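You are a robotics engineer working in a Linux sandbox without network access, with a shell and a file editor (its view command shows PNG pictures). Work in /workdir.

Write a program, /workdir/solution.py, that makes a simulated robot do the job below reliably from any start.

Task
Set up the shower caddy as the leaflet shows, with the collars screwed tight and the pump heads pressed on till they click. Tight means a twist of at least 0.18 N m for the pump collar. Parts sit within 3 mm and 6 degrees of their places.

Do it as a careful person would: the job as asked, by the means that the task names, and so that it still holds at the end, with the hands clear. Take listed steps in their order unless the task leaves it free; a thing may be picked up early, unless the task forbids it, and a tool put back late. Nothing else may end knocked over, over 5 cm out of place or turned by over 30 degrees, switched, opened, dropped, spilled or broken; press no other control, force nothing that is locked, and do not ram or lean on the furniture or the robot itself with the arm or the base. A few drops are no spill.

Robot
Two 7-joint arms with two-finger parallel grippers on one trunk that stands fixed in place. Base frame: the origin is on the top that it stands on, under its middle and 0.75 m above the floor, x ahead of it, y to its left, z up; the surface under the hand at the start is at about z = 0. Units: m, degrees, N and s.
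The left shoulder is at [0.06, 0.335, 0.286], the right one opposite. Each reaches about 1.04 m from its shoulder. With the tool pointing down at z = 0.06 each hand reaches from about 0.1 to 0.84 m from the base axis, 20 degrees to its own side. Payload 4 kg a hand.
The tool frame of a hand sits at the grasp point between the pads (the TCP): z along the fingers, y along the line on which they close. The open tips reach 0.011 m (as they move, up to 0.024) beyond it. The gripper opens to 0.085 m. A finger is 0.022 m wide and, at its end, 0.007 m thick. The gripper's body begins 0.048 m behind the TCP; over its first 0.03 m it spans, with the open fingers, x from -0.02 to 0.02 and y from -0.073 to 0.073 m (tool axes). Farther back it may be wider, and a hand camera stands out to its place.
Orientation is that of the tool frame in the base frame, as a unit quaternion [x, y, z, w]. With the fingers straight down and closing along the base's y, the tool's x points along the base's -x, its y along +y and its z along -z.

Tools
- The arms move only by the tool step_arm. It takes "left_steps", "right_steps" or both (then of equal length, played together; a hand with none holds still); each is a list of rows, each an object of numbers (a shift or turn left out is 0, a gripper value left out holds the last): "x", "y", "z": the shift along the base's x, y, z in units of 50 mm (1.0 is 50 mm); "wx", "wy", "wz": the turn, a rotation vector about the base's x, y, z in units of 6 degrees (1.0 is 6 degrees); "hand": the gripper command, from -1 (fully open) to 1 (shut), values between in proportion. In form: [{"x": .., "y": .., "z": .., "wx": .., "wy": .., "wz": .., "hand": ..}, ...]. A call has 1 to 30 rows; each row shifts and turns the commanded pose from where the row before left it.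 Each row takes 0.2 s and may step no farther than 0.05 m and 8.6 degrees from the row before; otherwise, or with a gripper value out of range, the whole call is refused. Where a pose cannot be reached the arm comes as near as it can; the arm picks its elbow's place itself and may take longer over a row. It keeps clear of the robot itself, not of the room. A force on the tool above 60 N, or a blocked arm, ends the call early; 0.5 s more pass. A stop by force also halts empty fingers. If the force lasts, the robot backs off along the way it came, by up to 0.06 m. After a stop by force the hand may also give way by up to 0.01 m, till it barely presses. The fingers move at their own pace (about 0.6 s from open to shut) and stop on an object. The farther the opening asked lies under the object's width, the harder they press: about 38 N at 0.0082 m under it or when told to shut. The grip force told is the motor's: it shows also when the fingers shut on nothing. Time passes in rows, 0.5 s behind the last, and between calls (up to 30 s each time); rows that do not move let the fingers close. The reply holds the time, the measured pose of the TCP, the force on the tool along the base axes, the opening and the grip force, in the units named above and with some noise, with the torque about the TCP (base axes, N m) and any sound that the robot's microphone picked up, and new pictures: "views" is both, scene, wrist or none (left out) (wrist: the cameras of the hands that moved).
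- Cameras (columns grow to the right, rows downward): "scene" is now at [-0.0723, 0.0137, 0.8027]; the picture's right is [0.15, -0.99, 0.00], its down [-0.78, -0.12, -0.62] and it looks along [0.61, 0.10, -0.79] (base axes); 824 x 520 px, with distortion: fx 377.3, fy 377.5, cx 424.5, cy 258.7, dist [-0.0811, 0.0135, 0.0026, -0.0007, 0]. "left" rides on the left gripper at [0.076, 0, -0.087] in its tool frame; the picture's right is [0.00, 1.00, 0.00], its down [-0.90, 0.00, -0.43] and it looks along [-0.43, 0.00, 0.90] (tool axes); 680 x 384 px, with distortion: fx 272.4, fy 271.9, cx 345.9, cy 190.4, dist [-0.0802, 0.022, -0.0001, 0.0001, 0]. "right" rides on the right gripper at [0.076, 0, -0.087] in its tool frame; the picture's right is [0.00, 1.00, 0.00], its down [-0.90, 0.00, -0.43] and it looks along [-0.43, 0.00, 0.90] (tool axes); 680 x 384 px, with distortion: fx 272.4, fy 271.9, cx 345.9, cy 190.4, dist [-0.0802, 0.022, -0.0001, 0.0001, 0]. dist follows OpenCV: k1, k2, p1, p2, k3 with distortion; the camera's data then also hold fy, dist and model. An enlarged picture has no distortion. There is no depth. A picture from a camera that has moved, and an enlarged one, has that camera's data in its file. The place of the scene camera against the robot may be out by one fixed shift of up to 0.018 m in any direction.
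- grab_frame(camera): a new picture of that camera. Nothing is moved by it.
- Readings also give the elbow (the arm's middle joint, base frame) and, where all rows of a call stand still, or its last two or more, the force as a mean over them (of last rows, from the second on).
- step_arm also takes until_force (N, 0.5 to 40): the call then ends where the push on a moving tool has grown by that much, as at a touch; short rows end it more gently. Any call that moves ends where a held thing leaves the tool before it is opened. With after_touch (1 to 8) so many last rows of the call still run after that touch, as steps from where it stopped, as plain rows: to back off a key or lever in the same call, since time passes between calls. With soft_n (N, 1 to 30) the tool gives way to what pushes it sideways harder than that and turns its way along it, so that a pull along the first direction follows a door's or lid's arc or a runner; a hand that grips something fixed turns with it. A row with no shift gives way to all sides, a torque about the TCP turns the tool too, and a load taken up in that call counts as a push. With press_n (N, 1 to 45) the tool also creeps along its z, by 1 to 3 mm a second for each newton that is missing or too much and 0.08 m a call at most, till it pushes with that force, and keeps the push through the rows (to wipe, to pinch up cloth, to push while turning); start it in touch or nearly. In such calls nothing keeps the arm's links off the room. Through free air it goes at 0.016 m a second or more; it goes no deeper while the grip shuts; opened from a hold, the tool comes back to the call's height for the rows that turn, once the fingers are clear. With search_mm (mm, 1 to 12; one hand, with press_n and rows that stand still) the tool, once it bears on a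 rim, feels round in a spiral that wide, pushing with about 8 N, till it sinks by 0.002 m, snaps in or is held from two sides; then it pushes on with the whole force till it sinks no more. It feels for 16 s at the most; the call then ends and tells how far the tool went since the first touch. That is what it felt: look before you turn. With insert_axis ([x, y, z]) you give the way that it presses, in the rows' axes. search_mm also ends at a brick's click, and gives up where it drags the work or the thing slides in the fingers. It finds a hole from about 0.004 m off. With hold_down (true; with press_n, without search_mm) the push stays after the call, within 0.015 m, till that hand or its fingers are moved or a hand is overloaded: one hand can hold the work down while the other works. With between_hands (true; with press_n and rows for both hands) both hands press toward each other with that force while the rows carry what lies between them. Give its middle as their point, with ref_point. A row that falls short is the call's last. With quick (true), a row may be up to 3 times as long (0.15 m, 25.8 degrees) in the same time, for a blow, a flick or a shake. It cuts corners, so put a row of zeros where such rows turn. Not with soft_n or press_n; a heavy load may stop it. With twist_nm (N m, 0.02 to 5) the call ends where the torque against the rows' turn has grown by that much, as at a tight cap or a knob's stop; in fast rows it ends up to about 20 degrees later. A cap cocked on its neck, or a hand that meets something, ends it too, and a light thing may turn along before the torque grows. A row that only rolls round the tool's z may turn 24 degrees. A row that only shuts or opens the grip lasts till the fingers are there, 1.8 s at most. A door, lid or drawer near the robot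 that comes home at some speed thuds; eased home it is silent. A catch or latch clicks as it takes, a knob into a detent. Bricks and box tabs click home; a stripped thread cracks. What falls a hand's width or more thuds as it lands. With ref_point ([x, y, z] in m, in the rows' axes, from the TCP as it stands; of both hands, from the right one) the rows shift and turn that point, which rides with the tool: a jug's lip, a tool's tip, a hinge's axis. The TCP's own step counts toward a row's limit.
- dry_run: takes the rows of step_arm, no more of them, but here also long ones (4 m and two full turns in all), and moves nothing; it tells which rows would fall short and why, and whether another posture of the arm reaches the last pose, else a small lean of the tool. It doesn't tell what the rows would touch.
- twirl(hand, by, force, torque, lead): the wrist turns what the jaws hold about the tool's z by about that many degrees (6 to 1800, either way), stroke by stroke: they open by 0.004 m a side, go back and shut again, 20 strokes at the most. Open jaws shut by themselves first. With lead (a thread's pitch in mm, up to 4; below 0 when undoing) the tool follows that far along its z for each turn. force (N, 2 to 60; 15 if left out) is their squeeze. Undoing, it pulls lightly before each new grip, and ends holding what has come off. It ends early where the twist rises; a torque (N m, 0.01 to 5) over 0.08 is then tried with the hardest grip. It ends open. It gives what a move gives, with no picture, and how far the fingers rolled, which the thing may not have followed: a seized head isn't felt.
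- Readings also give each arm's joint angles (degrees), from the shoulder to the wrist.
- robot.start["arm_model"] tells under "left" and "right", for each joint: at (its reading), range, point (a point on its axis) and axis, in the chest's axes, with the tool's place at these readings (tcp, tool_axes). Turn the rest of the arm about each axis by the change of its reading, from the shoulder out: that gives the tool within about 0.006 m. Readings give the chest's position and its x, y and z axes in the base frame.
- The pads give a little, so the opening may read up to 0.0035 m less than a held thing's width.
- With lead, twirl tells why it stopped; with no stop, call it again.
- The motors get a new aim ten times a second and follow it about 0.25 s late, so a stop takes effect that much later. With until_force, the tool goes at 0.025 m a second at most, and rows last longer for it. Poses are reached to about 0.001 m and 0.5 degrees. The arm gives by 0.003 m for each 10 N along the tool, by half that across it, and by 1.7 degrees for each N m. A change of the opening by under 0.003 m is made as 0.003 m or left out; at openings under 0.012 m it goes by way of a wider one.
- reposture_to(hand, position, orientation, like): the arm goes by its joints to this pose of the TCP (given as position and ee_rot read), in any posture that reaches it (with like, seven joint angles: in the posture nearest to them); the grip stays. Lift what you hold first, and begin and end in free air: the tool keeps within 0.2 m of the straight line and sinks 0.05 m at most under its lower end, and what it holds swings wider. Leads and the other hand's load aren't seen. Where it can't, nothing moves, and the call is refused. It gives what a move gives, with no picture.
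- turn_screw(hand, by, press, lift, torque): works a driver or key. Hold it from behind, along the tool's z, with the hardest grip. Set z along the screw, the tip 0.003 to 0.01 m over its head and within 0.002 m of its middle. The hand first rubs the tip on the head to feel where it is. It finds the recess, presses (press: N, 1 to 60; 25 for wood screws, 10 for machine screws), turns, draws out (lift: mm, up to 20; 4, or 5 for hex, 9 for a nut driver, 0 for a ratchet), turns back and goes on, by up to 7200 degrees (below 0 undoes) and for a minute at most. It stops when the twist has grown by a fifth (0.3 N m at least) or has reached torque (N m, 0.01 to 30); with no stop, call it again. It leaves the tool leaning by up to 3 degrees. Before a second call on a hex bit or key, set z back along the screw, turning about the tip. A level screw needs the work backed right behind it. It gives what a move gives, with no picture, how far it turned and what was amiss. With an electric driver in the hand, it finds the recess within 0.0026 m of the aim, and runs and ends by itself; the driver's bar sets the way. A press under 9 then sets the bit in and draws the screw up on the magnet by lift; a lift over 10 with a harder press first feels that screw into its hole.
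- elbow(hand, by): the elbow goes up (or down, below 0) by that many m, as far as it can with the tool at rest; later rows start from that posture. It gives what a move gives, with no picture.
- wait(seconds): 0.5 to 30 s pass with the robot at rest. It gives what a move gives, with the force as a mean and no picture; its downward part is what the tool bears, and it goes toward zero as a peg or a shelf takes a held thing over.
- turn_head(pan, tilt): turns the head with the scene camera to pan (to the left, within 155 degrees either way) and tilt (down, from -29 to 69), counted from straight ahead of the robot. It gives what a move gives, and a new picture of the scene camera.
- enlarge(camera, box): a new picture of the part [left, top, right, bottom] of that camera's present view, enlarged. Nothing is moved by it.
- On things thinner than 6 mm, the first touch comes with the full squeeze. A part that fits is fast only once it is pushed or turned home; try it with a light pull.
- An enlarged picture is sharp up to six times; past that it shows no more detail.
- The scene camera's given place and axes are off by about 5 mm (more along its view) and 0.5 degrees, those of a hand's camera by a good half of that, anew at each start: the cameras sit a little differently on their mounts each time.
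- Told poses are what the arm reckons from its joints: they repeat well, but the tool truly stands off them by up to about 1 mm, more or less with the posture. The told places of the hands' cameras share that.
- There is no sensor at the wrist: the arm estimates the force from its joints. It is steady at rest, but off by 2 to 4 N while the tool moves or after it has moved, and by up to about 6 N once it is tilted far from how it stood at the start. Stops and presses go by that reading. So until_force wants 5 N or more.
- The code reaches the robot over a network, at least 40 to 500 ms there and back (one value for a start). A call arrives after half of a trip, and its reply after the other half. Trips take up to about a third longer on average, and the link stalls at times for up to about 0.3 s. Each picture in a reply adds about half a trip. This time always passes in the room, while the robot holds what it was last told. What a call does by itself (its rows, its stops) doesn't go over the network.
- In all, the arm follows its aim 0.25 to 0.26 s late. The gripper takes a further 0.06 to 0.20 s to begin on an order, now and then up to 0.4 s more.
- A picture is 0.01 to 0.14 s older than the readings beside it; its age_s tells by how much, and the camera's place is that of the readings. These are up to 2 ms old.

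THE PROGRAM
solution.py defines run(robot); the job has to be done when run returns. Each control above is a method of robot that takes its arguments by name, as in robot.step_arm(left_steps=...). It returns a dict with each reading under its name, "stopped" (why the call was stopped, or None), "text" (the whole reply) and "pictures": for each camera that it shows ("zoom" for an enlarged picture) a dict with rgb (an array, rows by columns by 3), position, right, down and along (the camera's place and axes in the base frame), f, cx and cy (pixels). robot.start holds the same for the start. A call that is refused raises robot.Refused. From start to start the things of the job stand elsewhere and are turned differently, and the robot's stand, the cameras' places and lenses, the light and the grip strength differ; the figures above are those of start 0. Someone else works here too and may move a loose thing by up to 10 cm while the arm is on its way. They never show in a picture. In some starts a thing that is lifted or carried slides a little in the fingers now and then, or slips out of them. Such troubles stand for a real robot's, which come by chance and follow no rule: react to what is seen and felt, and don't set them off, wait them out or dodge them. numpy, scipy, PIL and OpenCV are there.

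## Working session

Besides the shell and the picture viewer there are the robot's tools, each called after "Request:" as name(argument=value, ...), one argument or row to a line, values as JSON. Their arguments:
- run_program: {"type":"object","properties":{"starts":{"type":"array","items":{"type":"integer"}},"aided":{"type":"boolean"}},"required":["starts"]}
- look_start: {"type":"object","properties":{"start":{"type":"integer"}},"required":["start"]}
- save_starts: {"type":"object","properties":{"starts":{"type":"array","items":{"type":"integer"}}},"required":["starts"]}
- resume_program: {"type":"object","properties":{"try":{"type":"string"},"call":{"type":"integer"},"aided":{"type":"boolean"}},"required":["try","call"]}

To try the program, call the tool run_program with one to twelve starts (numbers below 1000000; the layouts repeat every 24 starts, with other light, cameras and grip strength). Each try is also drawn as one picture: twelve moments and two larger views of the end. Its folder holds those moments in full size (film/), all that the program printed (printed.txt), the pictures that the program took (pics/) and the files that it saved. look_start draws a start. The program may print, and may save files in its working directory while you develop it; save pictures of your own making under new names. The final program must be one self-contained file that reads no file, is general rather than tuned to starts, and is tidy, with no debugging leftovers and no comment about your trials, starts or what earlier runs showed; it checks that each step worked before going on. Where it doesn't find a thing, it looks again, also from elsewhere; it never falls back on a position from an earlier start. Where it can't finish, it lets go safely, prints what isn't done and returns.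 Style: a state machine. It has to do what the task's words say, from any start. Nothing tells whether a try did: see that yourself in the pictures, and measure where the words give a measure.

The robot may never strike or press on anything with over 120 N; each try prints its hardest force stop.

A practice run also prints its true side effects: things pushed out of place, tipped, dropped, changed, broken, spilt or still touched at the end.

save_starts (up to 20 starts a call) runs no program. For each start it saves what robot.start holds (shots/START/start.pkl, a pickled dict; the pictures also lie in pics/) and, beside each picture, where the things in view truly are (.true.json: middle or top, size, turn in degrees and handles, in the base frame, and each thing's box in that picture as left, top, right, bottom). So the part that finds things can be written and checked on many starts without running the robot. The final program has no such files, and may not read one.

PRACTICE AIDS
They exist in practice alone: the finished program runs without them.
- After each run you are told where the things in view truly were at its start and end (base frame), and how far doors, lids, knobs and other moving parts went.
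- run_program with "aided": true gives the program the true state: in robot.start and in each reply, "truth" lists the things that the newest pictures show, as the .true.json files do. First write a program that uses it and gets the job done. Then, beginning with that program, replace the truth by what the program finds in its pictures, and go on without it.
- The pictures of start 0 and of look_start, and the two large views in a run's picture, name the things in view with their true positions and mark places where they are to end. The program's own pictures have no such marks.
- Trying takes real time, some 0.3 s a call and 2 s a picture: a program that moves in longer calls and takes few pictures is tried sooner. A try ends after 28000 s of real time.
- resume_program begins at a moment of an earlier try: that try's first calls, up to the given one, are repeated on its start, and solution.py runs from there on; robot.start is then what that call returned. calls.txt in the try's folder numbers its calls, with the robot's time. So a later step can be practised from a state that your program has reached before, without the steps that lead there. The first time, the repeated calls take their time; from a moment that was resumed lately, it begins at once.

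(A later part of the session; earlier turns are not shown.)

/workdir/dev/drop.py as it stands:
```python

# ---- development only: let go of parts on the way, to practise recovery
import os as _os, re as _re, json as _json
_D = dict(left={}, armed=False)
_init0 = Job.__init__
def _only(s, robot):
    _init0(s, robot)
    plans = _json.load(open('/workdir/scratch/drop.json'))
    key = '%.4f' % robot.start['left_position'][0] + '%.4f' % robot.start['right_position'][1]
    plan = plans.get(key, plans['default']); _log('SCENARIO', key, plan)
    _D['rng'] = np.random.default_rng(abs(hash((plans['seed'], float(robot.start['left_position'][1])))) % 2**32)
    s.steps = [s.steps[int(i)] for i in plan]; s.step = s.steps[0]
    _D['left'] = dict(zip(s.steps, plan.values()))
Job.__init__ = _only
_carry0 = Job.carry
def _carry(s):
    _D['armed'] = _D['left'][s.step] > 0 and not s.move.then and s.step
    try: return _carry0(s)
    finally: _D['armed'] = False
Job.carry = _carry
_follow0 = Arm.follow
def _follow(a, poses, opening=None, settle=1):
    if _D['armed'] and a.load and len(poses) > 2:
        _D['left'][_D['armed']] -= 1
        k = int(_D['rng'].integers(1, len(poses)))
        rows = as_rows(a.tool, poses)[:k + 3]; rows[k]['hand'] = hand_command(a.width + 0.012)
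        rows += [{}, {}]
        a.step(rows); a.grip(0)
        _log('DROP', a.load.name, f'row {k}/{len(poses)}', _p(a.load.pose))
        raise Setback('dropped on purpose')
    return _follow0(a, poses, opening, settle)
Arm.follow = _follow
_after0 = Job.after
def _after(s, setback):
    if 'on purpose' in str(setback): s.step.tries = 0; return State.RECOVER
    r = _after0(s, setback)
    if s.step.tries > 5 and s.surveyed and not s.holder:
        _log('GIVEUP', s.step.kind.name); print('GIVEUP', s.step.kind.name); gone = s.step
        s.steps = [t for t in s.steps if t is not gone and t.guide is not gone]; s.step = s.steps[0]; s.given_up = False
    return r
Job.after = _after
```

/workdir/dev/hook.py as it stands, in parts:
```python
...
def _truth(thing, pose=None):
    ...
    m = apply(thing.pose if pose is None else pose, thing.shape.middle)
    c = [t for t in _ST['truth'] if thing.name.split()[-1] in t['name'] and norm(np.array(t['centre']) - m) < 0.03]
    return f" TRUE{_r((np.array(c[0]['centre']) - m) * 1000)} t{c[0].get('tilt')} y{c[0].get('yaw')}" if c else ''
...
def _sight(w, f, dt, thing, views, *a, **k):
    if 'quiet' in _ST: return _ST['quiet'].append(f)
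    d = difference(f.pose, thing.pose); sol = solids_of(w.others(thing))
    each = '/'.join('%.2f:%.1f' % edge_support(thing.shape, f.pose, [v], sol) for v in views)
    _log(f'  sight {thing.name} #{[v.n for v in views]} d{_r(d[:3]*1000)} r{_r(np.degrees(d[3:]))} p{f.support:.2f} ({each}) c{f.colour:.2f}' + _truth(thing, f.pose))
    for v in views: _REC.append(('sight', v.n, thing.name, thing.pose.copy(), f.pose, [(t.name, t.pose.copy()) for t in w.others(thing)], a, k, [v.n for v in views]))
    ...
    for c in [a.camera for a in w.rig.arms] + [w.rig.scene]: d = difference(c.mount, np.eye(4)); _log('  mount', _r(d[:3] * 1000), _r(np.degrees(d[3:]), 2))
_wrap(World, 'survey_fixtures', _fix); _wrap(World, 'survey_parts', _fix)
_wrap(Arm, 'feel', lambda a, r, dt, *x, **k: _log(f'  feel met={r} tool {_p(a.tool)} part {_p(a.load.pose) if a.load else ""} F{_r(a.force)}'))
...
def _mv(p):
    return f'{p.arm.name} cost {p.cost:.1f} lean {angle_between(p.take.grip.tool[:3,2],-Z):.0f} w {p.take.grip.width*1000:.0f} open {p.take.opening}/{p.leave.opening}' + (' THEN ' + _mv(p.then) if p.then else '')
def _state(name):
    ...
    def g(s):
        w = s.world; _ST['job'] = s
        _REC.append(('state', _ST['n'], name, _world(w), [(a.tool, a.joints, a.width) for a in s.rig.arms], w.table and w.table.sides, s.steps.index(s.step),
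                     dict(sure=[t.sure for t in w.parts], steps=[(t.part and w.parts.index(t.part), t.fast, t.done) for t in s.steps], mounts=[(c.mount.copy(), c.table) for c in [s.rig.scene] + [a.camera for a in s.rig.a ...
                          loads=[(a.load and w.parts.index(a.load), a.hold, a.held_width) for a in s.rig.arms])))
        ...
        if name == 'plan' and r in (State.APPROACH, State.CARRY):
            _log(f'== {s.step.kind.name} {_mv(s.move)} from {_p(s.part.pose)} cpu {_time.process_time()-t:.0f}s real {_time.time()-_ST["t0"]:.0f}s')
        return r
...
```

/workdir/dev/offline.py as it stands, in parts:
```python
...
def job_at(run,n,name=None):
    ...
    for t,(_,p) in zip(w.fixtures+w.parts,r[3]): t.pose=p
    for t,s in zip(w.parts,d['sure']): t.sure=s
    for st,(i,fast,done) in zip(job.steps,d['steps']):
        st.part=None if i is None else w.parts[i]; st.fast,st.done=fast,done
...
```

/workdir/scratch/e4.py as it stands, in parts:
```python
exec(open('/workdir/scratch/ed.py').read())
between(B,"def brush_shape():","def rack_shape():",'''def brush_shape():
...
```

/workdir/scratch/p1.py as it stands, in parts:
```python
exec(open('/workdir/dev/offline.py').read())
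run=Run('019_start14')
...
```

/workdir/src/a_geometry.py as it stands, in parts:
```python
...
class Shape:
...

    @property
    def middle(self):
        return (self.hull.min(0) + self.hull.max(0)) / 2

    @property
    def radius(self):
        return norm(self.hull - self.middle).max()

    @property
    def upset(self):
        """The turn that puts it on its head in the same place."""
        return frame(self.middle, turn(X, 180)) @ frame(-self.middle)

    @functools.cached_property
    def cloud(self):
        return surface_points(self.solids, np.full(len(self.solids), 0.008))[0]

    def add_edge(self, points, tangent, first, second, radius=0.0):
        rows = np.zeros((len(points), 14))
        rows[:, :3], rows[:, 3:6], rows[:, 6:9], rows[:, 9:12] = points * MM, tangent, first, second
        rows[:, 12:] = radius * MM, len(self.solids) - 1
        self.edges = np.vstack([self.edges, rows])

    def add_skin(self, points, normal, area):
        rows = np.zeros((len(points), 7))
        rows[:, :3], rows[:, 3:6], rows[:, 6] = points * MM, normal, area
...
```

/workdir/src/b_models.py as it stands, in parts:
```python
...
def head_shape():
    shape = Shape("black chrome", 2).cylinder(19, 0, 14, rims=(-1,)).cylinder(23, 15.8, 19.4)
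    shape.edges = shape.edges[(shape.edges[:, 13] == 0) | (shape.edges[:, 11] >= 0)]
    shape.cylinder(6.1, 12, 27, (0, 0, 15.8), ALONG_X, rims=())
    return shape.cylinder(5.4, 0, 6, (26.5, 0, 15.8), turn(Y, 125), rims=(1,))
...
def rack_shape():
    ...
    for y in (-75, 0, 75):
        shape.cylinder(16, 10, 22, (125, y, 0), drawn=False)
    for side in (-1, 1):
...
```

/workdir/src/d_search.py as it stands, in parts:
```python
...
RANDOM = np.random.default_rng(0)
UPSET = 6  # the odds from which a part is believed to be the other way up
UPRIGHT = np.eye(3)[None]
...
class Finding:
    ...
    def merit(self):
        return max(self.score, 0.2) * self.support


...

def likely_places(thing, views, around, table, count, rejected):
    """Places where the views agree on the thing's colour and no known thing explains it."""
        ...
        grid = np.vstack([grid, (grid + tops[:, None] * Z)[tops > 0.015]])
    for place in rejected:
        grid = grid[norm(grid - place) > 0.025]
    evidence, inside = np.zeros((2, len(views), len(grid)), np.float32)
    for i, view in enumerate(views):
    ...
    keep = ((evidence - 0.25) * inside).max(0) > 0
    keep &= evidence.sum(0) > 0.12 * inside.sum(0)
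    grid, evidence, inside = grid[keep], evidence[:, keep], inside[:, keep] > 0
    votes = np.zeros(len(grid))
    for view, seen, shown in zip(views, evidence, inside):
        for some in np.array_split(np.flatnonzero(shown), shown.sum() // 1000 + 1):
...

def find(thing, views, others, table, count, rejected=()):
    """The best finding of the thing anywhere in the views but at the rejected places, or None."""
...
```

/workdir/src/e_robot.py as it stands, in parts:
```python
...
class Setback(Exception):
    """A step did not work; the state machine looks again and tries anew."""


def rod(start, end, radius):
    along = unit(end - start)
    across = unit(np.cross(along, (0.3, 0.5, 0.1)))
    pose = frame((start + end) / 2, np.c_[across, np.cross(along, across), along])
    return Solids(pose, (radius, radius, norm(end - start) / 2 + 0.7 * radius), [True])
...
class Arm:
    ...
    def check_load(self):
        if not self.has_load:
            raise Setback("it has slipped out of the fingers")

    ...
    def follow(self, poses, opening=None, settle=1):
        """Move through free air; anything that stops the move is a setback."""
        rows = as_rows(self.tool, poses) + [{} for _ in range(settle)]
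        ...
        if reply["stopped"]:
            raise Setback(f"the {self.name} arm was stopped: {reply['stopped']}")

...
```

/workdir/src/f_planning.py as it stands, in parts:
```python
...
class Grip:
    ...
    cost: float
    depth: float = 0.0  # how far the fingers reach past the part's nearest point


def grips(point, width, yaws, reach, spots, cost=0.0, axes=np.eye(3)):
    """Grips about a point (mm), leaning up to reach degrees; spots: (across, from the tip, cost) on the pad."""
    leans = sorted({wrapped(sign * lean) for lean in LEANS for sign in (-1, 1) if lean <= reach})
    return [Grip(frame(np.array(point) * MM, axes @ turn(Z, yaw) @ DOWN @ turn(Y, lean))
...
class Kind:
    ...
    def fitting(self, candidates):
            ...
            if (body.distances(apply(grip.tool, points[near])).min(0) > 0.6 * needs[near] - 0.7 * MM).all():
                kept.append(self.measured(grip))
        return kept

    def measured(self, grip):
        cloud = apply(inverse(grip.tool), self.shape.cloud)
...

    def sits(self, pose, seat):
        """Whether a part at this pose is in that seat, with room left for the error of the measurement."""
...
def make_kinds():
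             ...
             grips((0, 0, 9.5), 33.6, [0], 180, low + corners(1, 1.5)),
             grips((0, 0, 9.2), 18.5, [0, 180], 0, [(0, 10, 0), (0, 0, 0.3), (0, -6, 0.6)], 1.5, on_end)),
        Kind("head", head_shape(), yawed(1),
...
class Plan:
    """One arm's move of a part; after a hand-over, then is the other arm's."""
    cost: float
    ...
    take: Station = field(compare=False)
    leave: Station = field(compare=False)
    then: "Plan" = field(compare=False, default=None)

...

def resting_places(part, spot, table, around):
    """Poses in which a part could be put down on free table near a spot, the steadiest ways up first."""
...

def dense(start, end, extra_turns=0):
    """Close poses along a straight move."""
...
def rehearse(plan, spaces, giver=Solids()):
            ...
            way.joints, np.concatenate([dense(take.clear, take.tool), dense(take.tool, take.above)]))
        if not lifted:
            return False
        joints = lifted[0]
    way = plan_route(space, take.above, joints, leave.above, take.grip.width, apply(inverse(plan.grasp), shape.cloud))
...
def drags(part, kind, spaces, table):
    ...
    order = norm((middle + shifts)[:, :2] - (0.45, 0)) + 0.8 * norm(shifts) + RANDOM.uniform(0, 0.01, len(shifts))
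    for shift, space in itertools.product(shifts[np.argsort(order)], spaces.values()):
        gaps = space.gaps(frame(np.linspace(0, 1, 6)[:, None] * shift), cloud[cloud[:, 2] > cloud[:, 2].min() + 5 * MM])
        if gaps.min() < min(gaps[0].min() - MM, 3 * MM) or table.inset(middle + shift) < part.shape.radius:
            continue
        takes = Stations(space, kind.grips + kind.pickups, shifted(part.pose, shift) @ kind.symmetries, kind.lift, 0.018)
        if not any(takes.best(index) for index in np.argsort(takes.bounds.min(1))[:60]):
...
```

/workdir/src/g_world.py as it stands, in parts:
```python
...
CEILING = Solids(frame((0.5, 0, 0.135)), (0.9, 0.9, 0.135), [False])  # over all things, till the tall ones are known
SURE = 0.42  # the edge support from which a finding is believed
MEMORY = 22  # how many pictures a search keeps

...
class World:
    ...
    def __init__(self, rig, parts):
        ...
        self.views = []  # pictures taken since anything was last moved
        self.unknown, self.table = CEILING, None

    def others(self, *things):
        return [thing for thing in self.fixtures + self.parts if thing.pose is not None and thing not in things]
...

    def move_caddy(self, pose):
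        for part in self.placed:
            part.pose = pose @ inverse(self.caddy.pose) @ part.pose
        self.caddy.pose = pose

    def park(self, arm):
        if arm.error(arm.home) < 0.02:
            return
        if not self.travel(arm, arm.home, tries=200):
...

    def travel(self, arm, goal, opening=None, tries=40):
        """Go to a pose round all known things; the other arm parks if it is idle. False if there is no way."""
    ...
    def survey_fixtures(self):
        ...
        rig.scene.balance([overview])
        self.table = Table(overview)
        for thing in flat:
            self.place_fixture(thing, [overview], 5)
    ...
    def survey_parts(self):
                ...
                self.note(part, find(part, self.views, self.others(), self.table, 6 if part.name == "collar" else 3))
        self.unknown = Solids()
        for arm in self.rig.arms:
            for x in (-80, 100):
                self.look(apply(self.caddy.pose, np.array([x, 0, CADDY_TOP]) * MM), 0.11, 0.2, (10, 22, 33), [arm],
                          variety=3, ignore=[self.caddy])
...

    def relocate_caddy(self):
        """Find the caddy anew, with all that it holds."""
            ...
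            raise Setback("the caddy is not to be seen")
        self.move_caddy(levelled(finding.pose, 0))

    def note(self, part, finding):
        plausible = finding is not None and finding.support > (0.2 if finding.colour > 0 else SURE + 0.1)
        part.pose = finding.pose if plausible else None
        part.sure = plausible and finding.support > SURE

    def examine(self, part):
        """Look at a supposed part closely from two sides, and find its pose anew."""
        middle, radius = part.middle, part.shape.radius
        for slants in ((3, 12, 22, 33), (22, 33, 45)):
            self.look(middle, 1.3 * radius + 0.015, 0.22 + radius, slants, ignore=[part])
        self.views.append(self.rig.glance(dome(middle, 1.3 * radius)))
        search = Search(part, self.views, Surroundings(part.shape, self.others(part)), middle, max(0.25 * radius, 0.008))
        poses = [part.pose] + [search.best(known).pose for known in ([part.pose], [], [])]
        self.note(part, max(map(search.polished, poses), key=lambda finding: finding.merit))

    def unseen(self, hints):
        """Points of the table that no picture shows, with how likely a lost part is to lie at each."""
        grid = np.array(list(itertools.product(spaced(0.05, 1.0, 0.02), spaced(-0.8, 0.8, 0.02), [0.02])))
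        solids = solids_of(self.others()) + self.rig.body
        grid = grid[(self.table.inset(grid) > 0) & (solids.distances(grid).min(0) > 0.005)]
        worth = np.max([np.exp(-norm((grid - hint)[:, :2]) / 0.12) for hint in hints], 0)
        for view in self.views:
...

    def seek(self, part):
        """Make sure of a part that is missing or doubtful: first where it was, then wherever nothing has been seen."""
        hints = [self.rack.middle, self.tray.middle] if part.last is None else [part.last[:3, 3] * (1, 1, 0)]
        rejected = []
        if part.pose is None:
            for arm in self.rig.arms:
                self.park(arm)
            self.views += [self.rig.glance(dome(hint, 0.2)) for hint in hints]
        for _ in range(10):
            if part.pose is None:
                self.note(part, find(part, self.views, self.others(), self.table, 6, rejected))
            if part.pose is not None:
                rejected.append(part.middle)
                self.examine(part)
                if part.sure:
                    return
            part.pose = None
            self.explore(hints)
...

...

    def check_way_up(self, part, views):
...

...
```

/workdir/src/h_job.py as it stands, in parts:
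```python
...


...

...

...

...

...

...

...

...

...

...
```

```bash
cd /workdir && cp -r src scratch/src_ctx11 && cat > scratch/e1.py <<'EOF'
exec(open('/workdir/scratch/ed.py').read())
# models
sub(B,'''shape = Shape("black chrome", 2).cylinder(19, 0, 14, rims=(-1,)).cylinder(23, 15.8, 19.4)
    shape.edges = shape.edges[(shape.edges[:, 13] == 0) | (shape.edges[:, 11] >= 0)]
''','''shape = Shape("black chrome", 2).cylinder(19, 0, 14, rims=(-1,)).bore(8.5, 0, -1).cylinder(23, 15.8, 19.4)
    shape.edges = shape.edges[(shape.edges[:, 13] == 0) | (shape.edges[:, 11] >= 0)]
''')
sub(B,'shape.cylinder(16, 10, 22, (125, y, 0), drawn=False)','shape.cylinder(16, 10, 22, (125, y, 0), drawn=False).cylinder(7, 22, 31, (125, y, 0), drawn=False)')
# search
sub(D,'''        return max(self.score, 0.2) * self.support
''','''        return max(self.score, 0.2) * self.support * (1 if self.colour > -0.2 else 0.1)

    @property
    def plausible(self):
        """Whether it is worth a closer look."""
        return self.support > (0.2 if self.colour > 0 else SURE + 0.1) and self.colour > -0.2

    @property
    def fits(self):
        """Whether it bears out a thing that was expected there."""
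        return self.support > (0.33 if self.colour > 0.1 else SURE) and self.colour > -0.33
''')
sub(D,'UPSET = 6 ','SURE = 0.42  # the edge support from which a finding is believed\nUPSET = 6 ')
sub(G,'SURE = 0.42  # the edge support from which a finding is believed\n','')
sub(D,'def likely_places(thing, views, around, table, count, rejected):','''def nowhere(points):
    return np.zeros(len(points), bool)


def unchanged(before, after, hiders):
    """A test of points for whether two pictures of one resting camera show them alike."""
    logs = [np.log(cv2.GaussianBlur(view.rgb.astype(np.float32), (0, 0), 1) + 15) for view in (before, after)]
    change = cv2.dilate(np.abs(logs[0] - logs[1]).max(2), np.ones((5, 5)))
    hiders = hiders + before.robot + after.robot

    def test(points):
        x, y = np.clip(after.project(points)[0], 0, after.size - 1).astype(int).T
        still = change[y, x] < 0.1
        still[still] = ~hiders.hide(after.eye, (points + 0.015 * unit(after.eye - points))[still])
        return still
    return test


def likely_places(thing, views, around, table, count, barred):''')
sub(D,'''    for place in rejected:
        grid = grid[norm(grid - place) > 0.025]
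''','')
sub(D,'''    keep &= evidence.sum(0) > 0.12 * inside.sum(0)
''','''    keep &= evidence.sum(0) > 0.12 * inside.sum(0)
    for some in np.array_split(np.flatnonzero(keep), keep.sum() // 1000 + 1):
        keep[some] = ~barred(grid[some])
''')
between(D,'def find(thing',None,'''def find(thing, views, others, table, count, barred=nowhere, guesses=()):
    """The best finding of the thing near the guessed poses or anywhere else that is not barred, or None."""
    around, middle = Surroundings(thing.shape, others), thing.shape.middle
    spread = max(0.25 * thing.shape.radius, 0.008)
    searches = (Search(thing, views, around, place, spread)
                for place in likely_places(thing, views, around, table, count, barred))
    rough = sorted(((search.best(), search) for search in searches), key=lambda pair: -pair[0].score)
    findings = [search.polished(finding.pose) for finding, search in rough[:3]
                if finding.score >= rough[0][0].score * 0.6]
    findings += [Search(thing, views, around, apply(pose, middle), spread).polished(pose) for pose in guesses]
    return max((finding for finding in findings if not barred(apply(finding.pose, middle)[None])[0]),
               key=lambda finding: finding.merit, default=None)
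''')
# robot
sub(E,'''tries anew."""

''','''tries anew."""


class Mishap(Setback):
    """Something fell, was bumped or was moved, so things may no longer be where they were."""

''')
sub(E,'raise Setback("it has slipped','raise Mishap("it has slipped')
sub(E,'raise Setback(f"the {self.name} arm was stopped','raise Mishap(f"the {self.name} arm was stopped')
sub(E,'anything that stops the move is a setback','anything that stops the move is a mishap')
# planning
sub(F,'''    depth: float = 0.0  # how far the fingers reach past the part's nearest point
''','''    depth: float = 0.0  # how far the fingers reach past the part's nearest point

    def measured(self, shape):
        cloud, tip = apply(inverse(self.tool), shape.cloud), tip_reach(self.width)
        return replace(self, depth=tip - cloud[np.abs(cloud[:, 0]) < 0.016, 2].min(initial=tip))
''')
between(F,'    def measured(self, grip):','    def sits(','')
sub(F,'kept.append(self.measured(grip))','kept.append(grip.measured(self.shape))')
sub(F,'''grips((0, 0, 9.2), 18.5, [0, 180], 0, [(0, 10, 0), (0, 0, 0.3), (0, -6, 0.6)], 1.5, on_end)),''','''grips((0, 0, 9.2), 18.5, [0, 180], 0, [(0, 10, 0), (0, 0, 0.3), (0, -6, 0.6)], 1.5, on_end), lift=0.045),''')
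sub(F,'''    """One arm's move of a part; after a hand-over, then is the other arm's."""''','''    """One arm's move of a part; after a hand-over, then is the other arm's. With no leave it is only picked up."""''')
sub(F,'''    leave: Station = field(compare=False)
    then''','''    leave: Station = field(compare=False, default=None)
    then''')
between(F,'def resting_places(','def dense(','''def resting_places(part, table, around):
    """Poses in which a part could be put down on free table: upright if it stands so, else the lowest first."""
    shape = part.shape
    grid = np.array(list(itertools.product(spaced(0.2, 0.8, 0.04), spaced(-0.6, 0.6, 0.04), [0.01])))
    room = np.minimum(around.distances(grid).min(0), table.inset(grid) - 0.05) - shape.radius
    cost = norm(grid - part.middle) + norm(grid - (0.42, 0, 0)) - 5 * np.minimum(room, 0.07)
    places = grid[np.argsort(cost + 9 * (room < 0.02))[:12:3]]
    rests = frame(rotation=ON_ANY_FACE) @ frame(-shape.middle)
    heights = -apply(rests, shape.hull)[..., 2].min(1)
    foot = shape.hull[shape.hull[:, 2] < shape.hull[:, 2].min() + MM]
    stands = np.ptp(foot[:, :2], axis=0).min() > 0.6 * heights[0]
    for i, place in itertools.product(np.argsort(heights - stands * (np.arange(len(rests)) == 0)), places):
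        yield frame(np.r_[place[:2], heights[i]]) @ yawed(12) @ rests[i]


''')
sub(F,'''        if not lifted:
            return False
''','''        if not lifted or not leave:
            return bool(lifted)
''')
sub(F,'''    for shift, space in itertools.product(shifts[np.argsort(order)], spaces.values()):
        gaps = space.gaps(frame(np.linspace(0, 1, 6)[:, None] * shift), cloud[cloud[:, 2] > cloud[:, 2].min() + 5 * MM])
''','''    cloud[:, 2] = np.maximum(cloud[:, 2], cloud[:, 2].min() + 5 * MM)
    for shift, space in itertools.product(shifts[np.argsort(order)], spaces.values()):
        gaps = space.gaps(frame(np.linspace(0, 1, 6)[:, None] * shift), cloud)
''')
# world
sub(G,'''        self.unknown, self.table = CEILING, None
''','''        self.unknown, self.table = CEILING, None
        self.first_view = None  # the scene before anything was touched
''')
sub(G,'''        self.table = Table(overview)
        for thing in (self.leaflet''','''        self.table, self.first_view = Table(overview), overview
        for thing in (self.leaflet''')
sub(G,'''        self.unknown = Solids()
        for arm in self.rig.arms:
            for x in (-80''','''        self.unknown = Solids()
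        self.first_view.robot += solids_of(self.parts)  # these hide what lay behind them
        for arm in self.rig.arms:
            for x in (-80''')
sub(G,'''    def relocate_caddy(self):''','''    def review(self):
        """Start afresh with the scene camera's pictures of the caddy and the boards, the arms out of the way."""
        self.park_both()
        self.views = [self.rig.glance(dome(thing.middle, 0.19)) for thing in self.fixtures[:3]]
        self.track_caddy(self.views)

    def track_caddy(self, views):
        """Follow the caddy's small shifts. It counts as having slid farther only where that fits clearly better."""
        caddy = self.caddy
        near = self.sight(caddy, views, (1.5, 1.5, 0.5, 0.1, 0.1, 0.5))
        far = self.sight(caddy, views, (5, 5, 0.5, 0.1, 0.1, 2), [near.pose @ at(x) for x in (-18, -12, -6, 6, 12, 18)])
        finding = far if far.support > near.support + 0.08 else near
        if finding.support < 0.3 and finding.seen > 0.03:
            self.relocate_caddy()
            raise Setback("the caddy is not where it was")
        self.move_caddy(levelled(finding.pose, 0))

    def relocate_caddy(self):''')
sub(G,'''    def travel(self, arm''','''    def park_both(self):
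        for arm in sorted(self.rig.arms, key=lambda arm: (bool(arm.load), arm.tool[2, 3])):
            self.park(arm)

    def travel(self, arm''')
between(G,'    def note(self, part, finding):','    def unseen(','''    def note(self, part, finding):
        plausible = finding is not None and finding.plausible
        part.pose = finding.pose if plausible else None
        part.sure = plausible and finding.support > SURE

    def examine(self, part):
        """Look at a supposed part closely from two sides, and from a third if need be, and find its pose anew."""
        middle, radius, poses = part.middle, part.shape.radius, [part.pose]
        self.look(middle, 1.3 * radius + 0.015, 0.22 + radius, (3, 12, 22, 33), ignore=[part])
        for slants in ((22, 33, 45), (22, 33, 45, 55)):
            self.look(middle, 1.3 * radius + 0.015, 0.22 + radius, slants, ignore=[part])
            self.views.append(self.rig.glance(dome(middle, 1.3 * radius)))
            search = Search(part, self.views, Surroundings(part.shape, self.others(part)), middle, max(0.25 * radius, 0.008))
            poses += [search.best(known).pose for known in (poses[-1:], [], [])]
            finding = max(map(search.polished, poses), key=lambda finding: finding.merit)
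            if not finding.plausible or finding.support > SURE + 0.13:
                break
            poses = [finding.pose]
        self.note(part, finding)

''')
sub(G,'spaced(-0.8, 0.8, 0.02), [0.02])))','spaced(-0.8, 0.8, 0.02), [0.02, 0.045])))')
between(G,'    def seek(self, part):','    def sight(self','''    def seek(self, part, seats):
        """Make sure of a missing or doubtful part: where it was, where it may have fallen, then where no one looked."""
        if part.pose is not None:
            self.examine(part)
            if part.sure:
                return True
        part.pose, rejected = None, []
        self.park_both()
        if part.last is None:
            hints, guesses, still = [self.rack.middle, self.tray.middle], [], nowhere
        else:
            hints, guesses = [part.last[:3, 3] * (1, 1, 0)], [part.last, *seats]
            still = unchanged(self.first_view, self.rig.overview(), solids_of(self.others()))
        self.views += [self.rig.glance(dome(hint, 0.2)) for hint in hints]

        def barred(points):
            return still(points) | (norm(points[:, None] - np.reshape(rejected, (-1, 3))) < 0.02).any(1)

        for _ in range(10):
            self.note(part, find(part, self.views, self.others(), self.table, 6, barred, guesses))
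            if part.pose is not None:
                rejected.append(part.middle)
                self.examine(part)
                if part.sure:
                    return True
            part.pose = None
            self.explore(hints)
        return False

''')
# job
sub(H,'''    SET_DOWN = enum.auto()  # put a badly held part on the table
    RECOVER = enum.auto()
''','''    SET_DOWN = enum.auto()  # put a part on the table, to take it anew or to have it out of the way
    RECOVER = enum.auto()  # see what the hands still hold
    TAKE_STOCK = enum.auto()  # see what a mishap has moved, and where to
''')
sub(H,'''    tries: int = 0

''','''    tries: int = 0

    @property
    def rest(self):
        """Where its part should be once it is let go, in the caddy's frame."""
        return raised(self.seat, self.drop if self.fastening and not self.fast else 0)

''')
sub(H,'''        self.step = self.steps[0]
''','''        self.kinds, self.step = {step.kind.name: step.kind for step in self.steps}, self.steps[0]
''')
sub(H,'''        self.surveyed = self.inspected = self.given_up = False
''','''        self.fumbles = 0  # setbacks since a part was last taken
        self.surveyed = self.inspected = self.disturbed = self.given_up = False
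''')
between(H,'''    @property
    def loose_parts''','''    def survey(self)''','''    @property
    def loose_parts(self):
        held = [arm.load for arm in self.rig.arms]
        return [part for part in self.world.parts if part not in self.world.placed and part not in held]

    @property
    def seat(self):
        return self.world.caddy.pose @ self.step.seat

    @property
    def resting_pose(self):
        return self.world.caddy.pose @ self.step.rest

    def after(self, setback):
        """The state that follows a setback."""
        print(f"{self.step.kind.name}: {setback}")
        self.step.tries += 1
        self.fumbles += 1
        if self.step.tries > TRIES + 3:
            return State.DONE
        self.given_up, self.inspected = self.step.tries > TRIES, False
        self.disturbed |= isinstance(setback, Mishap) or self.step.tries % 3 == 0
        return State.RECOVER if self.surveyed else State.FINISH if self.given_up else State.SURVEY

''')
between(H,'    def find(self):','    def confirm(','''    def seek(self, part):
        seats = [self.world.caddy.pose @ step.rest for step in self.steps if step.kind.name == part.name and not step.part]
        return self.world.seek(part, seats)

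    def find(self):
        step = self.step
        loose = [part for part in self.loose_parts if part.name == step.kind.name]
        if not any(part.sure for part in loose):
            if not self.seek(min(loose, key=lambda part: (part.pose is None, part.last is None))):
                raise Setback("it is not to be found")
        for part in loose:
            if part.sure and self.verdict(part.pose):
                step.part = part
                self.world.placed.append(part)
                return State.CHECK
        return State.PLAN

    def held_station(self):
        """The station at which the holding arm now is."""
        arm = self.holder
        return in_air(arm, Grip(inverse(arm.hold), arm.width, 0).measured(arm.load.shape), arm.tool)

    def moves_in_hand(self, poses, entry):
        """Plans that bring the held part to one of some poses."""
        take, part = self.held_station(), self.holder.load
        leaves = Stations(self.world.space(take.arm, part), [take.grip], poses, entry, 0.008)
        return [Plan(leave.cost, part, take.grip.tool, take, leave) for leave in leaves.each_pose()]

    def in_the_way(self):
        """The loose parts that lie where the step's part has to go in."""
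        step = self.step
        sweep = apply(raised(self.seat, np.linspace(0, step.drop + step.entry, 8)), step.kind.shape.cloud).reshape(-1, 3)
        return [part for part in self.loose_parts if part.sure and part.solids.distances(sweep).min() < 2 * MM]

    def plan(self):
        step, kind, arms, holder, blockers = self.step, self.step.kind, self.rig.arms, self.holder, self.in_the_way()
        if holder and (blockers or holder.load.name != kind.name):
            return State.SET_DOWN
        parts = [holder.load] if holder else blockers or [p for p in self.loose_parts if p.sure and p.name == kind.name]
        wanted = [part for part in parts if part.name == kind.name and len(blockers) < 2]
        goals, whim = raised(self.seat, step.drop) @ kind.symmetries, 0.3 * step.tries
        spaces = {part: {arm: self.world.space(arm, part) for arm in arms} for part in parts}
        takes, leaves = {}, {}
        for part, arm in itertools.product(parts, arms):
            takes[part, arm] = self.kinds[part.name].takes(spaces[part][arm], part.pose)
            leaves[part, arm] = Stations(spaces[part][arm], kind.grips, goals, step.entry, 0.008)

        def each_take(part):
            return [self.held_station()] if holder else [take for arm in arms for take in takes[part, arm].each_grip()]

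        def direct():
            if holder:
                return self.moves_in_hand(goals, step.entry)
            return heapq.merge(*(transfers(part, takes[part, arm], leaves[part, arm], whim, 0.3 * arm.parked)
                                 for part, arm in itertools.product(wanted, arms)))

        def by_both_hands():
            for part in wanted:
                last = [leave for arm in arms for leave in leaves[part, arm].each_grip()]
                yield from hand_overs(part, kind, each_take(part), last, spaces[part], whim)

        def by_the_table():
            yield from sorted(Plan(take.cost + whim * RANDOM.exponential(), part, inverse(part.pose) @ take.tool, take)
                              for part in parts if not holder for take in each_take(part))

        for move in itertools.chain(*(itertools.islice(way(), 25) for way in (direct, by_both_hands, by_the_table))):
            if rehearse(move, spaces[move.part]):
                self.move, self.part = move, move.part
                return State.CARRY if holder else State.APPROACH
        if holder:
            return State.SET_DOWN
        for self.part in parts:
            self.slide = next(drags(self.part, self.kinds[self.part.name], spaces[self.part], self.world.table), None)
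            if self.slide:
                return State.DRAG
        for part in parts:
            part.sure = False
        raise Setback("there is no way to move it")

''')
sub(H,'''        if finding.support > (0.3 if finding.colour > 0.1 else SURE):
''','''        if finding.fits:
''')
sub(H,'''            raise Setback("it is not where it was")''','''            raise Mishap("it is not where it was")''')
sub(H,'''        self.step.tries += 1
        if not self.world.travel(arm, raised(first''','''        if not self.world.travel(arm, raised(first''')
sub(H,'''        arm.straight(raised(arm.tool, 0.028), 0.015)
        return State.FIND
''','''        arm.straight(raised(arm.tool, 0.028), 0.015)
        part.last = part.pose
        raise Mishap("it had to be slid along")
''')
sub(H,'''        if not met:
            arm.grip(0)
''','''        if not met and not giver and take.grip.depth < 4 * MM:  # a flat thing: the fingertips go down to what it lies on
            arm.feel(raised(tool, -0.005), -Z)
        if not met:
            arm.grip(0)
''')
sub(H,'''        arm.held_width = arm.width
''','''        arm.held_width, self.fumbles, self.inspected = arm.width, 0, False
''')
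sub(H,'''            arm.straight(raised(arm.tool, take.rise), 0.015)
        return State.CARRY
''','''            arm.straight(raised(arm.tool, take.rise), 0.015)
        return State.CARRY if move.leave else State.SET_DOWN
''')
between(H,'            caddy = world.sight(world.caddy','            seat = self.seat','            world.track_caddy(views[:1])\n')
between(H,'        state = self.verdict(finding.pose) if','        if state is State.CHOOSE:\n            part.pose, part.sure','''        state = self.verdict(finding.pose) if finding.fits else None
        if state is (step.fastening if step.fastening and not step.fast else State.CHOOSE):
            part.pose = finding.pose
        else:
            world.examine(part)
            world.track_caddy(world.views[-3:], part)
            state = self.verdict(part.pose) if part.sure else None
        if state is not State.CHOOSE and (step.fast or any(other.guide is step and other.part for other in self.steps)):
            step.tries += 1
            if not state or step.tries > TRIES / 2:
                print(f"{part.name}: it can't be taken out again, but does not seem to sit quite right")
                state = State.CHOOSE
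        if not state:
            world.placed.remove(part)
            part.last, step.part = self.resting_pose, None
            raise (Setback if part.sure else Mishap)("it does not sit in its place")
''')
between(H,'    def set_down(self):','    def finish(self):','''    def set_down(self):
        arm, part, world = self.holder, self.holder.load, self.world
        places = list(resting_places(part, world.table, world.obstacles(part)))
        for fall, poses in itertools.product((0, 0.012, 0.03), places):
            for move in self.moves_in_hand(raised(poses, fall), 0.02)[:3]:
                if world.travel(arm, move.leave.above):
                    arm.feel(raised(move.leave.tool, -0.005), -Z)
                    self.let_go(arm, move.leave)
                    part.last, part.sure = part.pose, False
                    raise Mishap("it had to be put down")
        raise Setback("there is no place to put it down")

    def recover(self):
        for arm in self.rig.arms:
            if arm.load:
                arm.grip(0)
                if not arm.has_load:
                    arm.load.lose()
                    arm.load, self.disturbed = None, True
        if self.holder:
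            self.world.park(self.rig.other(self.holder))
            if self.given_up or self.fumbles > 3:
                return State.SET_DOWN
        if self.given_up:
            return State.FINISH
        return State.TAKE_STOCK if self.disturbed else State.PLAN if self.holder else State.CHOOSE

    def doubt_placed_parts(self):
        """Reopen the steps whose parts the latest pictures do not show in their seats."""
        for step in self.steps:
            if step.done:
                finding = self.world.sight(step.part, self.world.views, (1.5, 1.5, 1.5, 2, 2, 2))
                step.done = finding.seen < 0.3 or finding.fits and step.kind.sits(finding.pose, step.part.pose)

    def take_stock(self):
        world = self.world
        world.review()
        self.doubt_placed_parts()
        for part in self.loose_parts:
            finding = part.sure and world.sight(part, world.views, (2, 2, 1, 2, 2, 3))
            if finding and finding.seen > 0.3 and not finding.fits:
                part.last, part.sure = part.pose, False
        for part in sorted(self.loose_parts, key=lambda part: -part.shape.radius):
            if not part.sure and part.last is not None:
                self.seek(part)
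        self.disturbed = False
        return State.PLAN if self.holder else State.CHOOSE

    def inspect(self):
        world = self.world
        world.views = []
        for _ in range(3):
            world.look(world.caddy.middle + 0.04 * Z, 0.19, 0.36, (22, 33, 45), ignore=[world.caddy, *world.placed])
        world.track_caddy(world.views)
        self.doubt_placed_parts()
        self.inspected = True
        return State.CHOOSE

''')
sub(H,'''        for arm in sorted(self.rig.arms, key=lambda arm: arm.tool[2, 3]):
            self.world.park(arm)
''','''        self.world.park_both()
''')
sub(G,'''    def track_caddy(self, views):''','''    def track_caddy(self, views, *measured):''')
sub(G,'self.move_caddy(levelled(finding.pose, 0))\n\n    def relocate','self.move_caddy(levelled(finding.pose, 0), *measured)\n\n    def relocate')
sub(G,'''    def move_caddy(self, pose):
        for part in self.placed:
            part.pose = pose @ inverse(self.caddy.pose) @ part.pose
''','''    def move_caddy(self, pose, *measured):
        """Note a new pose of the caddy, and with it of all its parts but those that have just been measured."""
        for part in self.placed:
            if part not in measured:
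                part.pose = pose @ inverse(self.caddy.pose) @ part.pose
''')
sub(G,'''        if arm.error(arm.home) < 0.02:
''','''        if arm.parked:
''')
sub(E,'''    @property
    def has_load(self):''','''    @property
    def parked(self):
        return self.error(self.home) < 0.02

    @property
    def has_load(self):''')
sub(F,'''    def sits(self, pose''','''    def takes(self, space, pose):
        """The stations at which an arm could take such a part at a pose."""
        return Stations(space, self.grips + self.pickups, pose @ self.symmetries, self.lift, 0.018)

    def sits(self, pose''')
sub(F,'''takes = Stations(space, kind.grips + kind.pickups, shifted(part.pose, shift) @ kind.symmetries, kind.lift, 0.018)''','''takes = kind.takes(space, shifted(part.pose, shift))''')
EOF
python3 scratch/e1.py && ./build.sh final && sed -n 157,280p src/a_geometry.py | grep -A6 "def bore" ; grep -A22 "^def sweep" src/e_robot.py src/b_models.py src/a_geometry.py | cut -d- -f2- | head -50
```

```text
2712 solution.py
    def bore(self, diameter, level, up):
        """The mouth of a hole along z in the last solid."""
        self.circle(diameter / 2, level * Z, up, sunk=True)
        return self

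    def lettering(self, length, depth, levels):
        """Lines of print along x on the faces at y = +-depth."""
src/b_models.py:def sweep(start, end, extra_turns, fractions):
    """Poses along a straight move: the tool's z swings over directly, the roll may go the long way round."""
    swing = np.cross(start[:3, 2], end[:3, 2])
    swing = unit(swing) * np.radians(angle_between(start[:3, 2], end[:3, 2]))
    swung = rotation_of(swing) @ start[:3, :3]
    roll = heading(swung.T @ end[:3, 0]) + 360 * extra_turns
    rotations = rotation_of(fractions[:, None] * swing) @ start[:3, :3] @ turn(Z, roll * fractions)
    size = norm(end[:3, 3] - start[:3, 3]), np.hypot(roll, np.degrees(norm(swing)))
    return frame(start[:3, 3] + fractions[:, None] * (end[:3, 3] - start[:3, 3]), rotations), size


def paced(start, end, extra_turns=0, stride=0.048):
    """The poses of the rows of one straight move that starts and ends gently."""
    _, (length, angle) = sweep(start, end, extra_turns, np.ones(1))
    need = max(length / stride, angle / 8.3)
    for count in itertools.count(1):
        speeds = np.minimum(1, 0.36 * np.minimum(np.arange(count) + 1, np.arange(count, 0, -1)))
        if speeds.sum() >= need:
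            return sweep(start, end, extra_turns, np.cumsum(speeds) / speeds.sum())[0]


def as_rows(start, poses):
    rows = []
```

```bash
cd /workdir && cat > scratch/e2.py <<'EOF'
exec(open('/workdir/scratch/ed.py').read())
sub(G,'def track_caddy(self, views, *measured):','def track_caddy(self, views):')
sub(G,'0), *measured)\n','0))\n')
sub(G,'''    def move_caddy(self, pose, *measured):
        """Note a new pose of the caddy, and with it of all its parts but those that have just been measured."""
        for part in self.placed:
            if part not in measured:
                part.pose = pose @ inverse(self.caddy.pose) @ part.pose
''','''    def move_caddy(self, pose):
        for part in self.placed:
            part.pose = pose @ inverse(self.caddy.pose) @ part.pose
''')
sub(H,'''            world.track_caddy(world.views[-3:], part)
''','''            found, part.pose = part.pose, self.resting_pose
            world.track_caddy(world.views[-3:-1] + [self.rig.glance(dome(world.caddy.middle, 0.19))])
            part.pose = found
''')
sub(H,'''        world, self.inspected = self.world, True''','''        world = self.world''') if 'world, self.inspected' in open(H).read() else 0
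K='/workdir/dev/hook.py'
sub(K,"s.steps.index(s.step),","_ST.setdefault('all', list(s.steps)).index(s.step),")
sub(K,"t.fast, t.done) for t in s.steps]","t.fast, t.done) for t in _ST['all']], last=[t.last for t in w.parts]")
sub(K,"open {p.take.opening}/{p.leave.opening}'","open {p.take.opening}/{p.leave.opening if p.leave else \"PICKUP\"}'")
sub(K,"_log(f'== {s.step.kind.name} {_mv","_log(f'== {s.part.name} {_mv")
sub(K,"_wrap(World, 'survey_fixtures', _fix)","_wrap(World, 'seek', lambda w, r, dt, part, *a: _log(f'  SOUGHT {part.name} {r} {dt:.0f}s'))\n_wrap(World, 'survey_fixtures', _fix)")
sub(K,"    if 'quiet' in _ST: return _ST['quiet'].append(f)\n","    if 'quiet' in _ST: return _ST['quiet'].append(f)\n    if thing.name == 'caddy' and a[0][0] == 5 and f.support < _ST['near'] + 0.08: return\n    _ST['near'] = f.support\n")
sub(K,"c{f.colour:.2f}' + _truth(thing, f.pose))","c{f.colour:.2f}{\"\" if f.fits else \" UNFIT\"}' + _truth(thing, f.pose))")
sub(K,"if thing.name.split()[-1] in t['name'] and norm","if thing.name.split()[-1] == t['name'].split()[-1] and norm")
open('/workdir/dev/drop.py','w').write('''

# ---- development only: let go of parts on the way, to practise recovery
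import json as _json
_D = dict(left={}, armed=False)
_init0 = Job.__init__
def _only(s, robot):
    _init0(s, robot)
    cfg = _json.load(open('/workdir/scratch/drop.json'))
    rng = _D['rng'] = np.random.default_rng([cfg['seed'], int(abs(robot.start['left_position'][1]) * 1e4), int(abs(robot.start['right_position'][0]) * 1e4)])
    _ST['all'] = list(s.steps)
    _D['left'] = {t: int(rng.random() < p) for t, p in zip(s.steps, cfg['p'])}
    _log('SCENARIO', [i for i, t in enumerate(s.steps) if _D['left'][t]])
    s.steps = s.steps[:cfg.get('upto', 19)]
Job.__init__ = _only
_carry0 = Job.carry
def _carry(s):
    _D['armed'] = _D['left'][s.step] > 0 and s.step
    try: return _carry0(s)
    finally: _D['armed'] = False
Job.carry = _carry
_follow0 = Arm.follow
def _follow(a, poses, opening=None, settle=1):
    if _D['armed'] and a.load and len(poses) > 2:
        _D['left'][_D['armed']] -= 1
        k = int(_D['rng'].integers(0, len(poses) - 1))
        rows = as_rows(a.tool, poses)[:k + 3]; rows[k]['hand'] = hand_command(a.width + 0.012)
        rows += [{}, {}]
        a.step(rows); a.grip(0)
        _log('DROP', a.load.name, f'row {k}/{len(poses)}', _p(a.load.pose))
        raise Mishap('dropped on purpose')
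    return _follow0(a, poses, opening, settle)
Arm.follow = _follow
_after0 = Job.after
def _after(s, setback):
    r = _after0(s, setback)
    if (s.step.tries > 8 or 'not to be found' in str(setback)) and s.surveyed and not s.holder:
        _log('GIVEUP', s.step.kind.name); print('GIVEUP', s.step.kind.name); gone = s.step; base = gone.guide or gone
        s.steps = [t for t in s.steps if t is not gone and (t.part or t.guide is not base)]; s.step = s.steps[0]; s.given_up = False
        for p in s.world.parts:
            if not p.sure: p.last = None
    return r
Job.after = _after
''')
sub('/workdir/dev/offline.py',"    for t,s in zip(w.parts,d['sure']): t.sure=s\n","    for t,s,l in zip(w.parts,d['sure'],d.get('last',[None]*19)): t.sure,t.last=s,l\n")
EOF
python3 scratch/e2.py && python3 -c "
import json; json.dump(dict(seed=1,p=[.25]*3+[.45]*9+[.45]*3+[.3]*4),open('scratch/drop.json','w'))" && python3 - <<'EOF'
import pickle
print({t['name'] for t in __import__('json').load(open('/workdir/shots/0/pics/000_scene.true.json'))} if 0 else '')
R=pickle.load(open('/workdir/runs/019_start11/rec.pkl','rb'))
print({t['name'] for r in R if r[0]=='view' and r[9] for t in r[9]})
EOF
./build.sh dev dev/drop.py; cat dev/t4.py
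```

```text
{'hand brush', 'soap grid', 'pump head', 'refill bottle', 'shower caddy', 'drip dish', 'name plate', 'pump collar', 'pump tube', 'olive soap'}
2855 solution.py
exec(open('/workdir/dev/data.py').read())
class FR:
    Refused=KeyError
    def __init__(s,i): s.start=pickle.load(open(f'/workdir/shots/{i}/start.pkl','rb'))
def scene(i):
    job=Job(FR(i)); w=job.world
    for a in job.rig.arms: a.tool=a.home; a.joints=a.kinematics.solve(a.home)[0]; a.elbow=a.kinematics.elbows(a.home)
    A=pickle.load(open(f'/workdir/scratch/all{i}.pkl','rb'))
    names=['caddy','rack','tray','leaflet','tub']+['tube']*3+['head']*3+['teal plate','orange plate','purple plate']+[c+' bottle' for c in ORDER]+['soap','dish','grid','brush']+['collar']*3
    for n,(_,p) in zip(names,A):
        t=[t for t in w.fixtures+w.parts if t.name==n and t.pose is None][0]; t.pose=p; t.sure=p is not None
    w.tray.shape=tray_shape(); w.unknown=Solids()
    w.table=Table.__new__(Table); w.table.sides=pickle.load(open('/workdir/scratch/fix.pkl','rb'))[i][2]
    return job
L=lambda g:int(round(angle_between(g.tool[:3,2],-Z)))
def put(job,step,part=None):
    part=part or job.loose_parts[0]; part.pose=job.seat; job.world.placed.append(part); step.part=part; step.done=step.fast=True
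if 't4' in sys.argv[0]:
  for i in map(int,sys.argv[1:]):
    job=scene(i); msg=''; t00=time.time()
    for k,step in enumerate(job.steps):
        job.step=step; job.part=None; t0=time.time(); n=f'{k}{step.kind.name}'; loose=[p for p in job.loose_parts if p.sure]
        try:
            r=job.plan(); m=job.move
            if r is State.DRAG: msg+=f' {n}:DRAG{(job.slide[2]-job.slide[1])[:2,3].round(3)}'
            elif m.then: msg+=f' {n}:HAND{m.cost:.0f}'
            elif m.cost>7: msg+=f' {n}:{m.cost:.0f}/{L(m.take.grip)}'
        except Setback as e:
            msg+=f' {n}:NONE'; job.part=None
            for p in loose: p.sure=True
        if time.time()-t0>25: msg+=f'({n} {time.time()-t0:.0f}s)'
        put(job,step,job.part)
    print(i,msg,round(time.time()-t00),flush=True)
```

```bash
cd /workdir && export OMP_NUM_THREADS=1 OPENBLAS_NUM_THREADS=1 && sed -i 's/part=part or job.loose_parts\[0\]/part=part or [p for p in job.loose_parts if p.name==step.kind.name][0]/; s/loose=\[p for p in job.loose_parts if p.sure\]/loose=[p for p in job.loose_parts if p.sure and p.name==step.kind.name]/; s/elif m.then:/elif not m.leave: msg+=f" {n}:PICKUP"\n            elif m.then:/' dev/t4.py && (timeout 250 python3 dev/t4.py 15 & timeout 250 python3 dev/t4.py 17 0; wait)
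cat > scratch/p2.py <<'EOF'
exec(open('/workdir/dev/offline.py').read())
run=Run('019_start14')
job=job_at(run,263,'plan'); job.step=job.steps[10]
t=time.time(); print(job.plan(), job.move.leave, job.move.take.grip.width, time.time()-t)
m=job.move; a=m.arm; a.tool=m.take.above; a.load=m.part; a.hold=inverse(m.grasp); a.width=m.take.grip.width; m.part.pose=a.tool@a.hold
t=time.time()
for poses in resting_places(m.part,job.world.table,job.world.obstacles(m.part)):
    mv=job.moves_in_hand(poses,0.02); print(poses[0][:3,3].round(2),poses[0][2,:3].round(1),len(mv))
    if mv: break
print(time.time()-t)
EOF
python3 scratch/p2.py
```

```text
15  2orange bottle:HAND4 16grid:DRAG[-0.074 -0.031] 23
17  12teal plate:PICKUP 13purple plate:HAND4 28
0  2orange bottle:DRAG[0.    0.025] 23
State.APPROACH None 0.0194 2.7288095951080322
[ 0.37 -0.02  0.  ] [0. 0. 1.] 0
[ 0.33 -0.02  0.  ] [0. 0. 1.] 0
[ 0.37 -0.1   0.  ] [0. 0. 1.] 0
[ 0.41 -0.14  0.  ] [0. 0. 1.] 0
[ 0.37 -0.02  0.02] [ 0.  0. -1.] 0
[ 0.33 -0.02  0.02] [ 0.  0. -1.] 0
[ 0.37 -0.1   0.02] [ 0.  0. -1.] 0
[ 0.41 -0.14  0.02] [ 0.  0. -1.] 0
[ 0.37 -0.03  0.01] [ 0. -1.  0.] 8
0.09993362426757812
```

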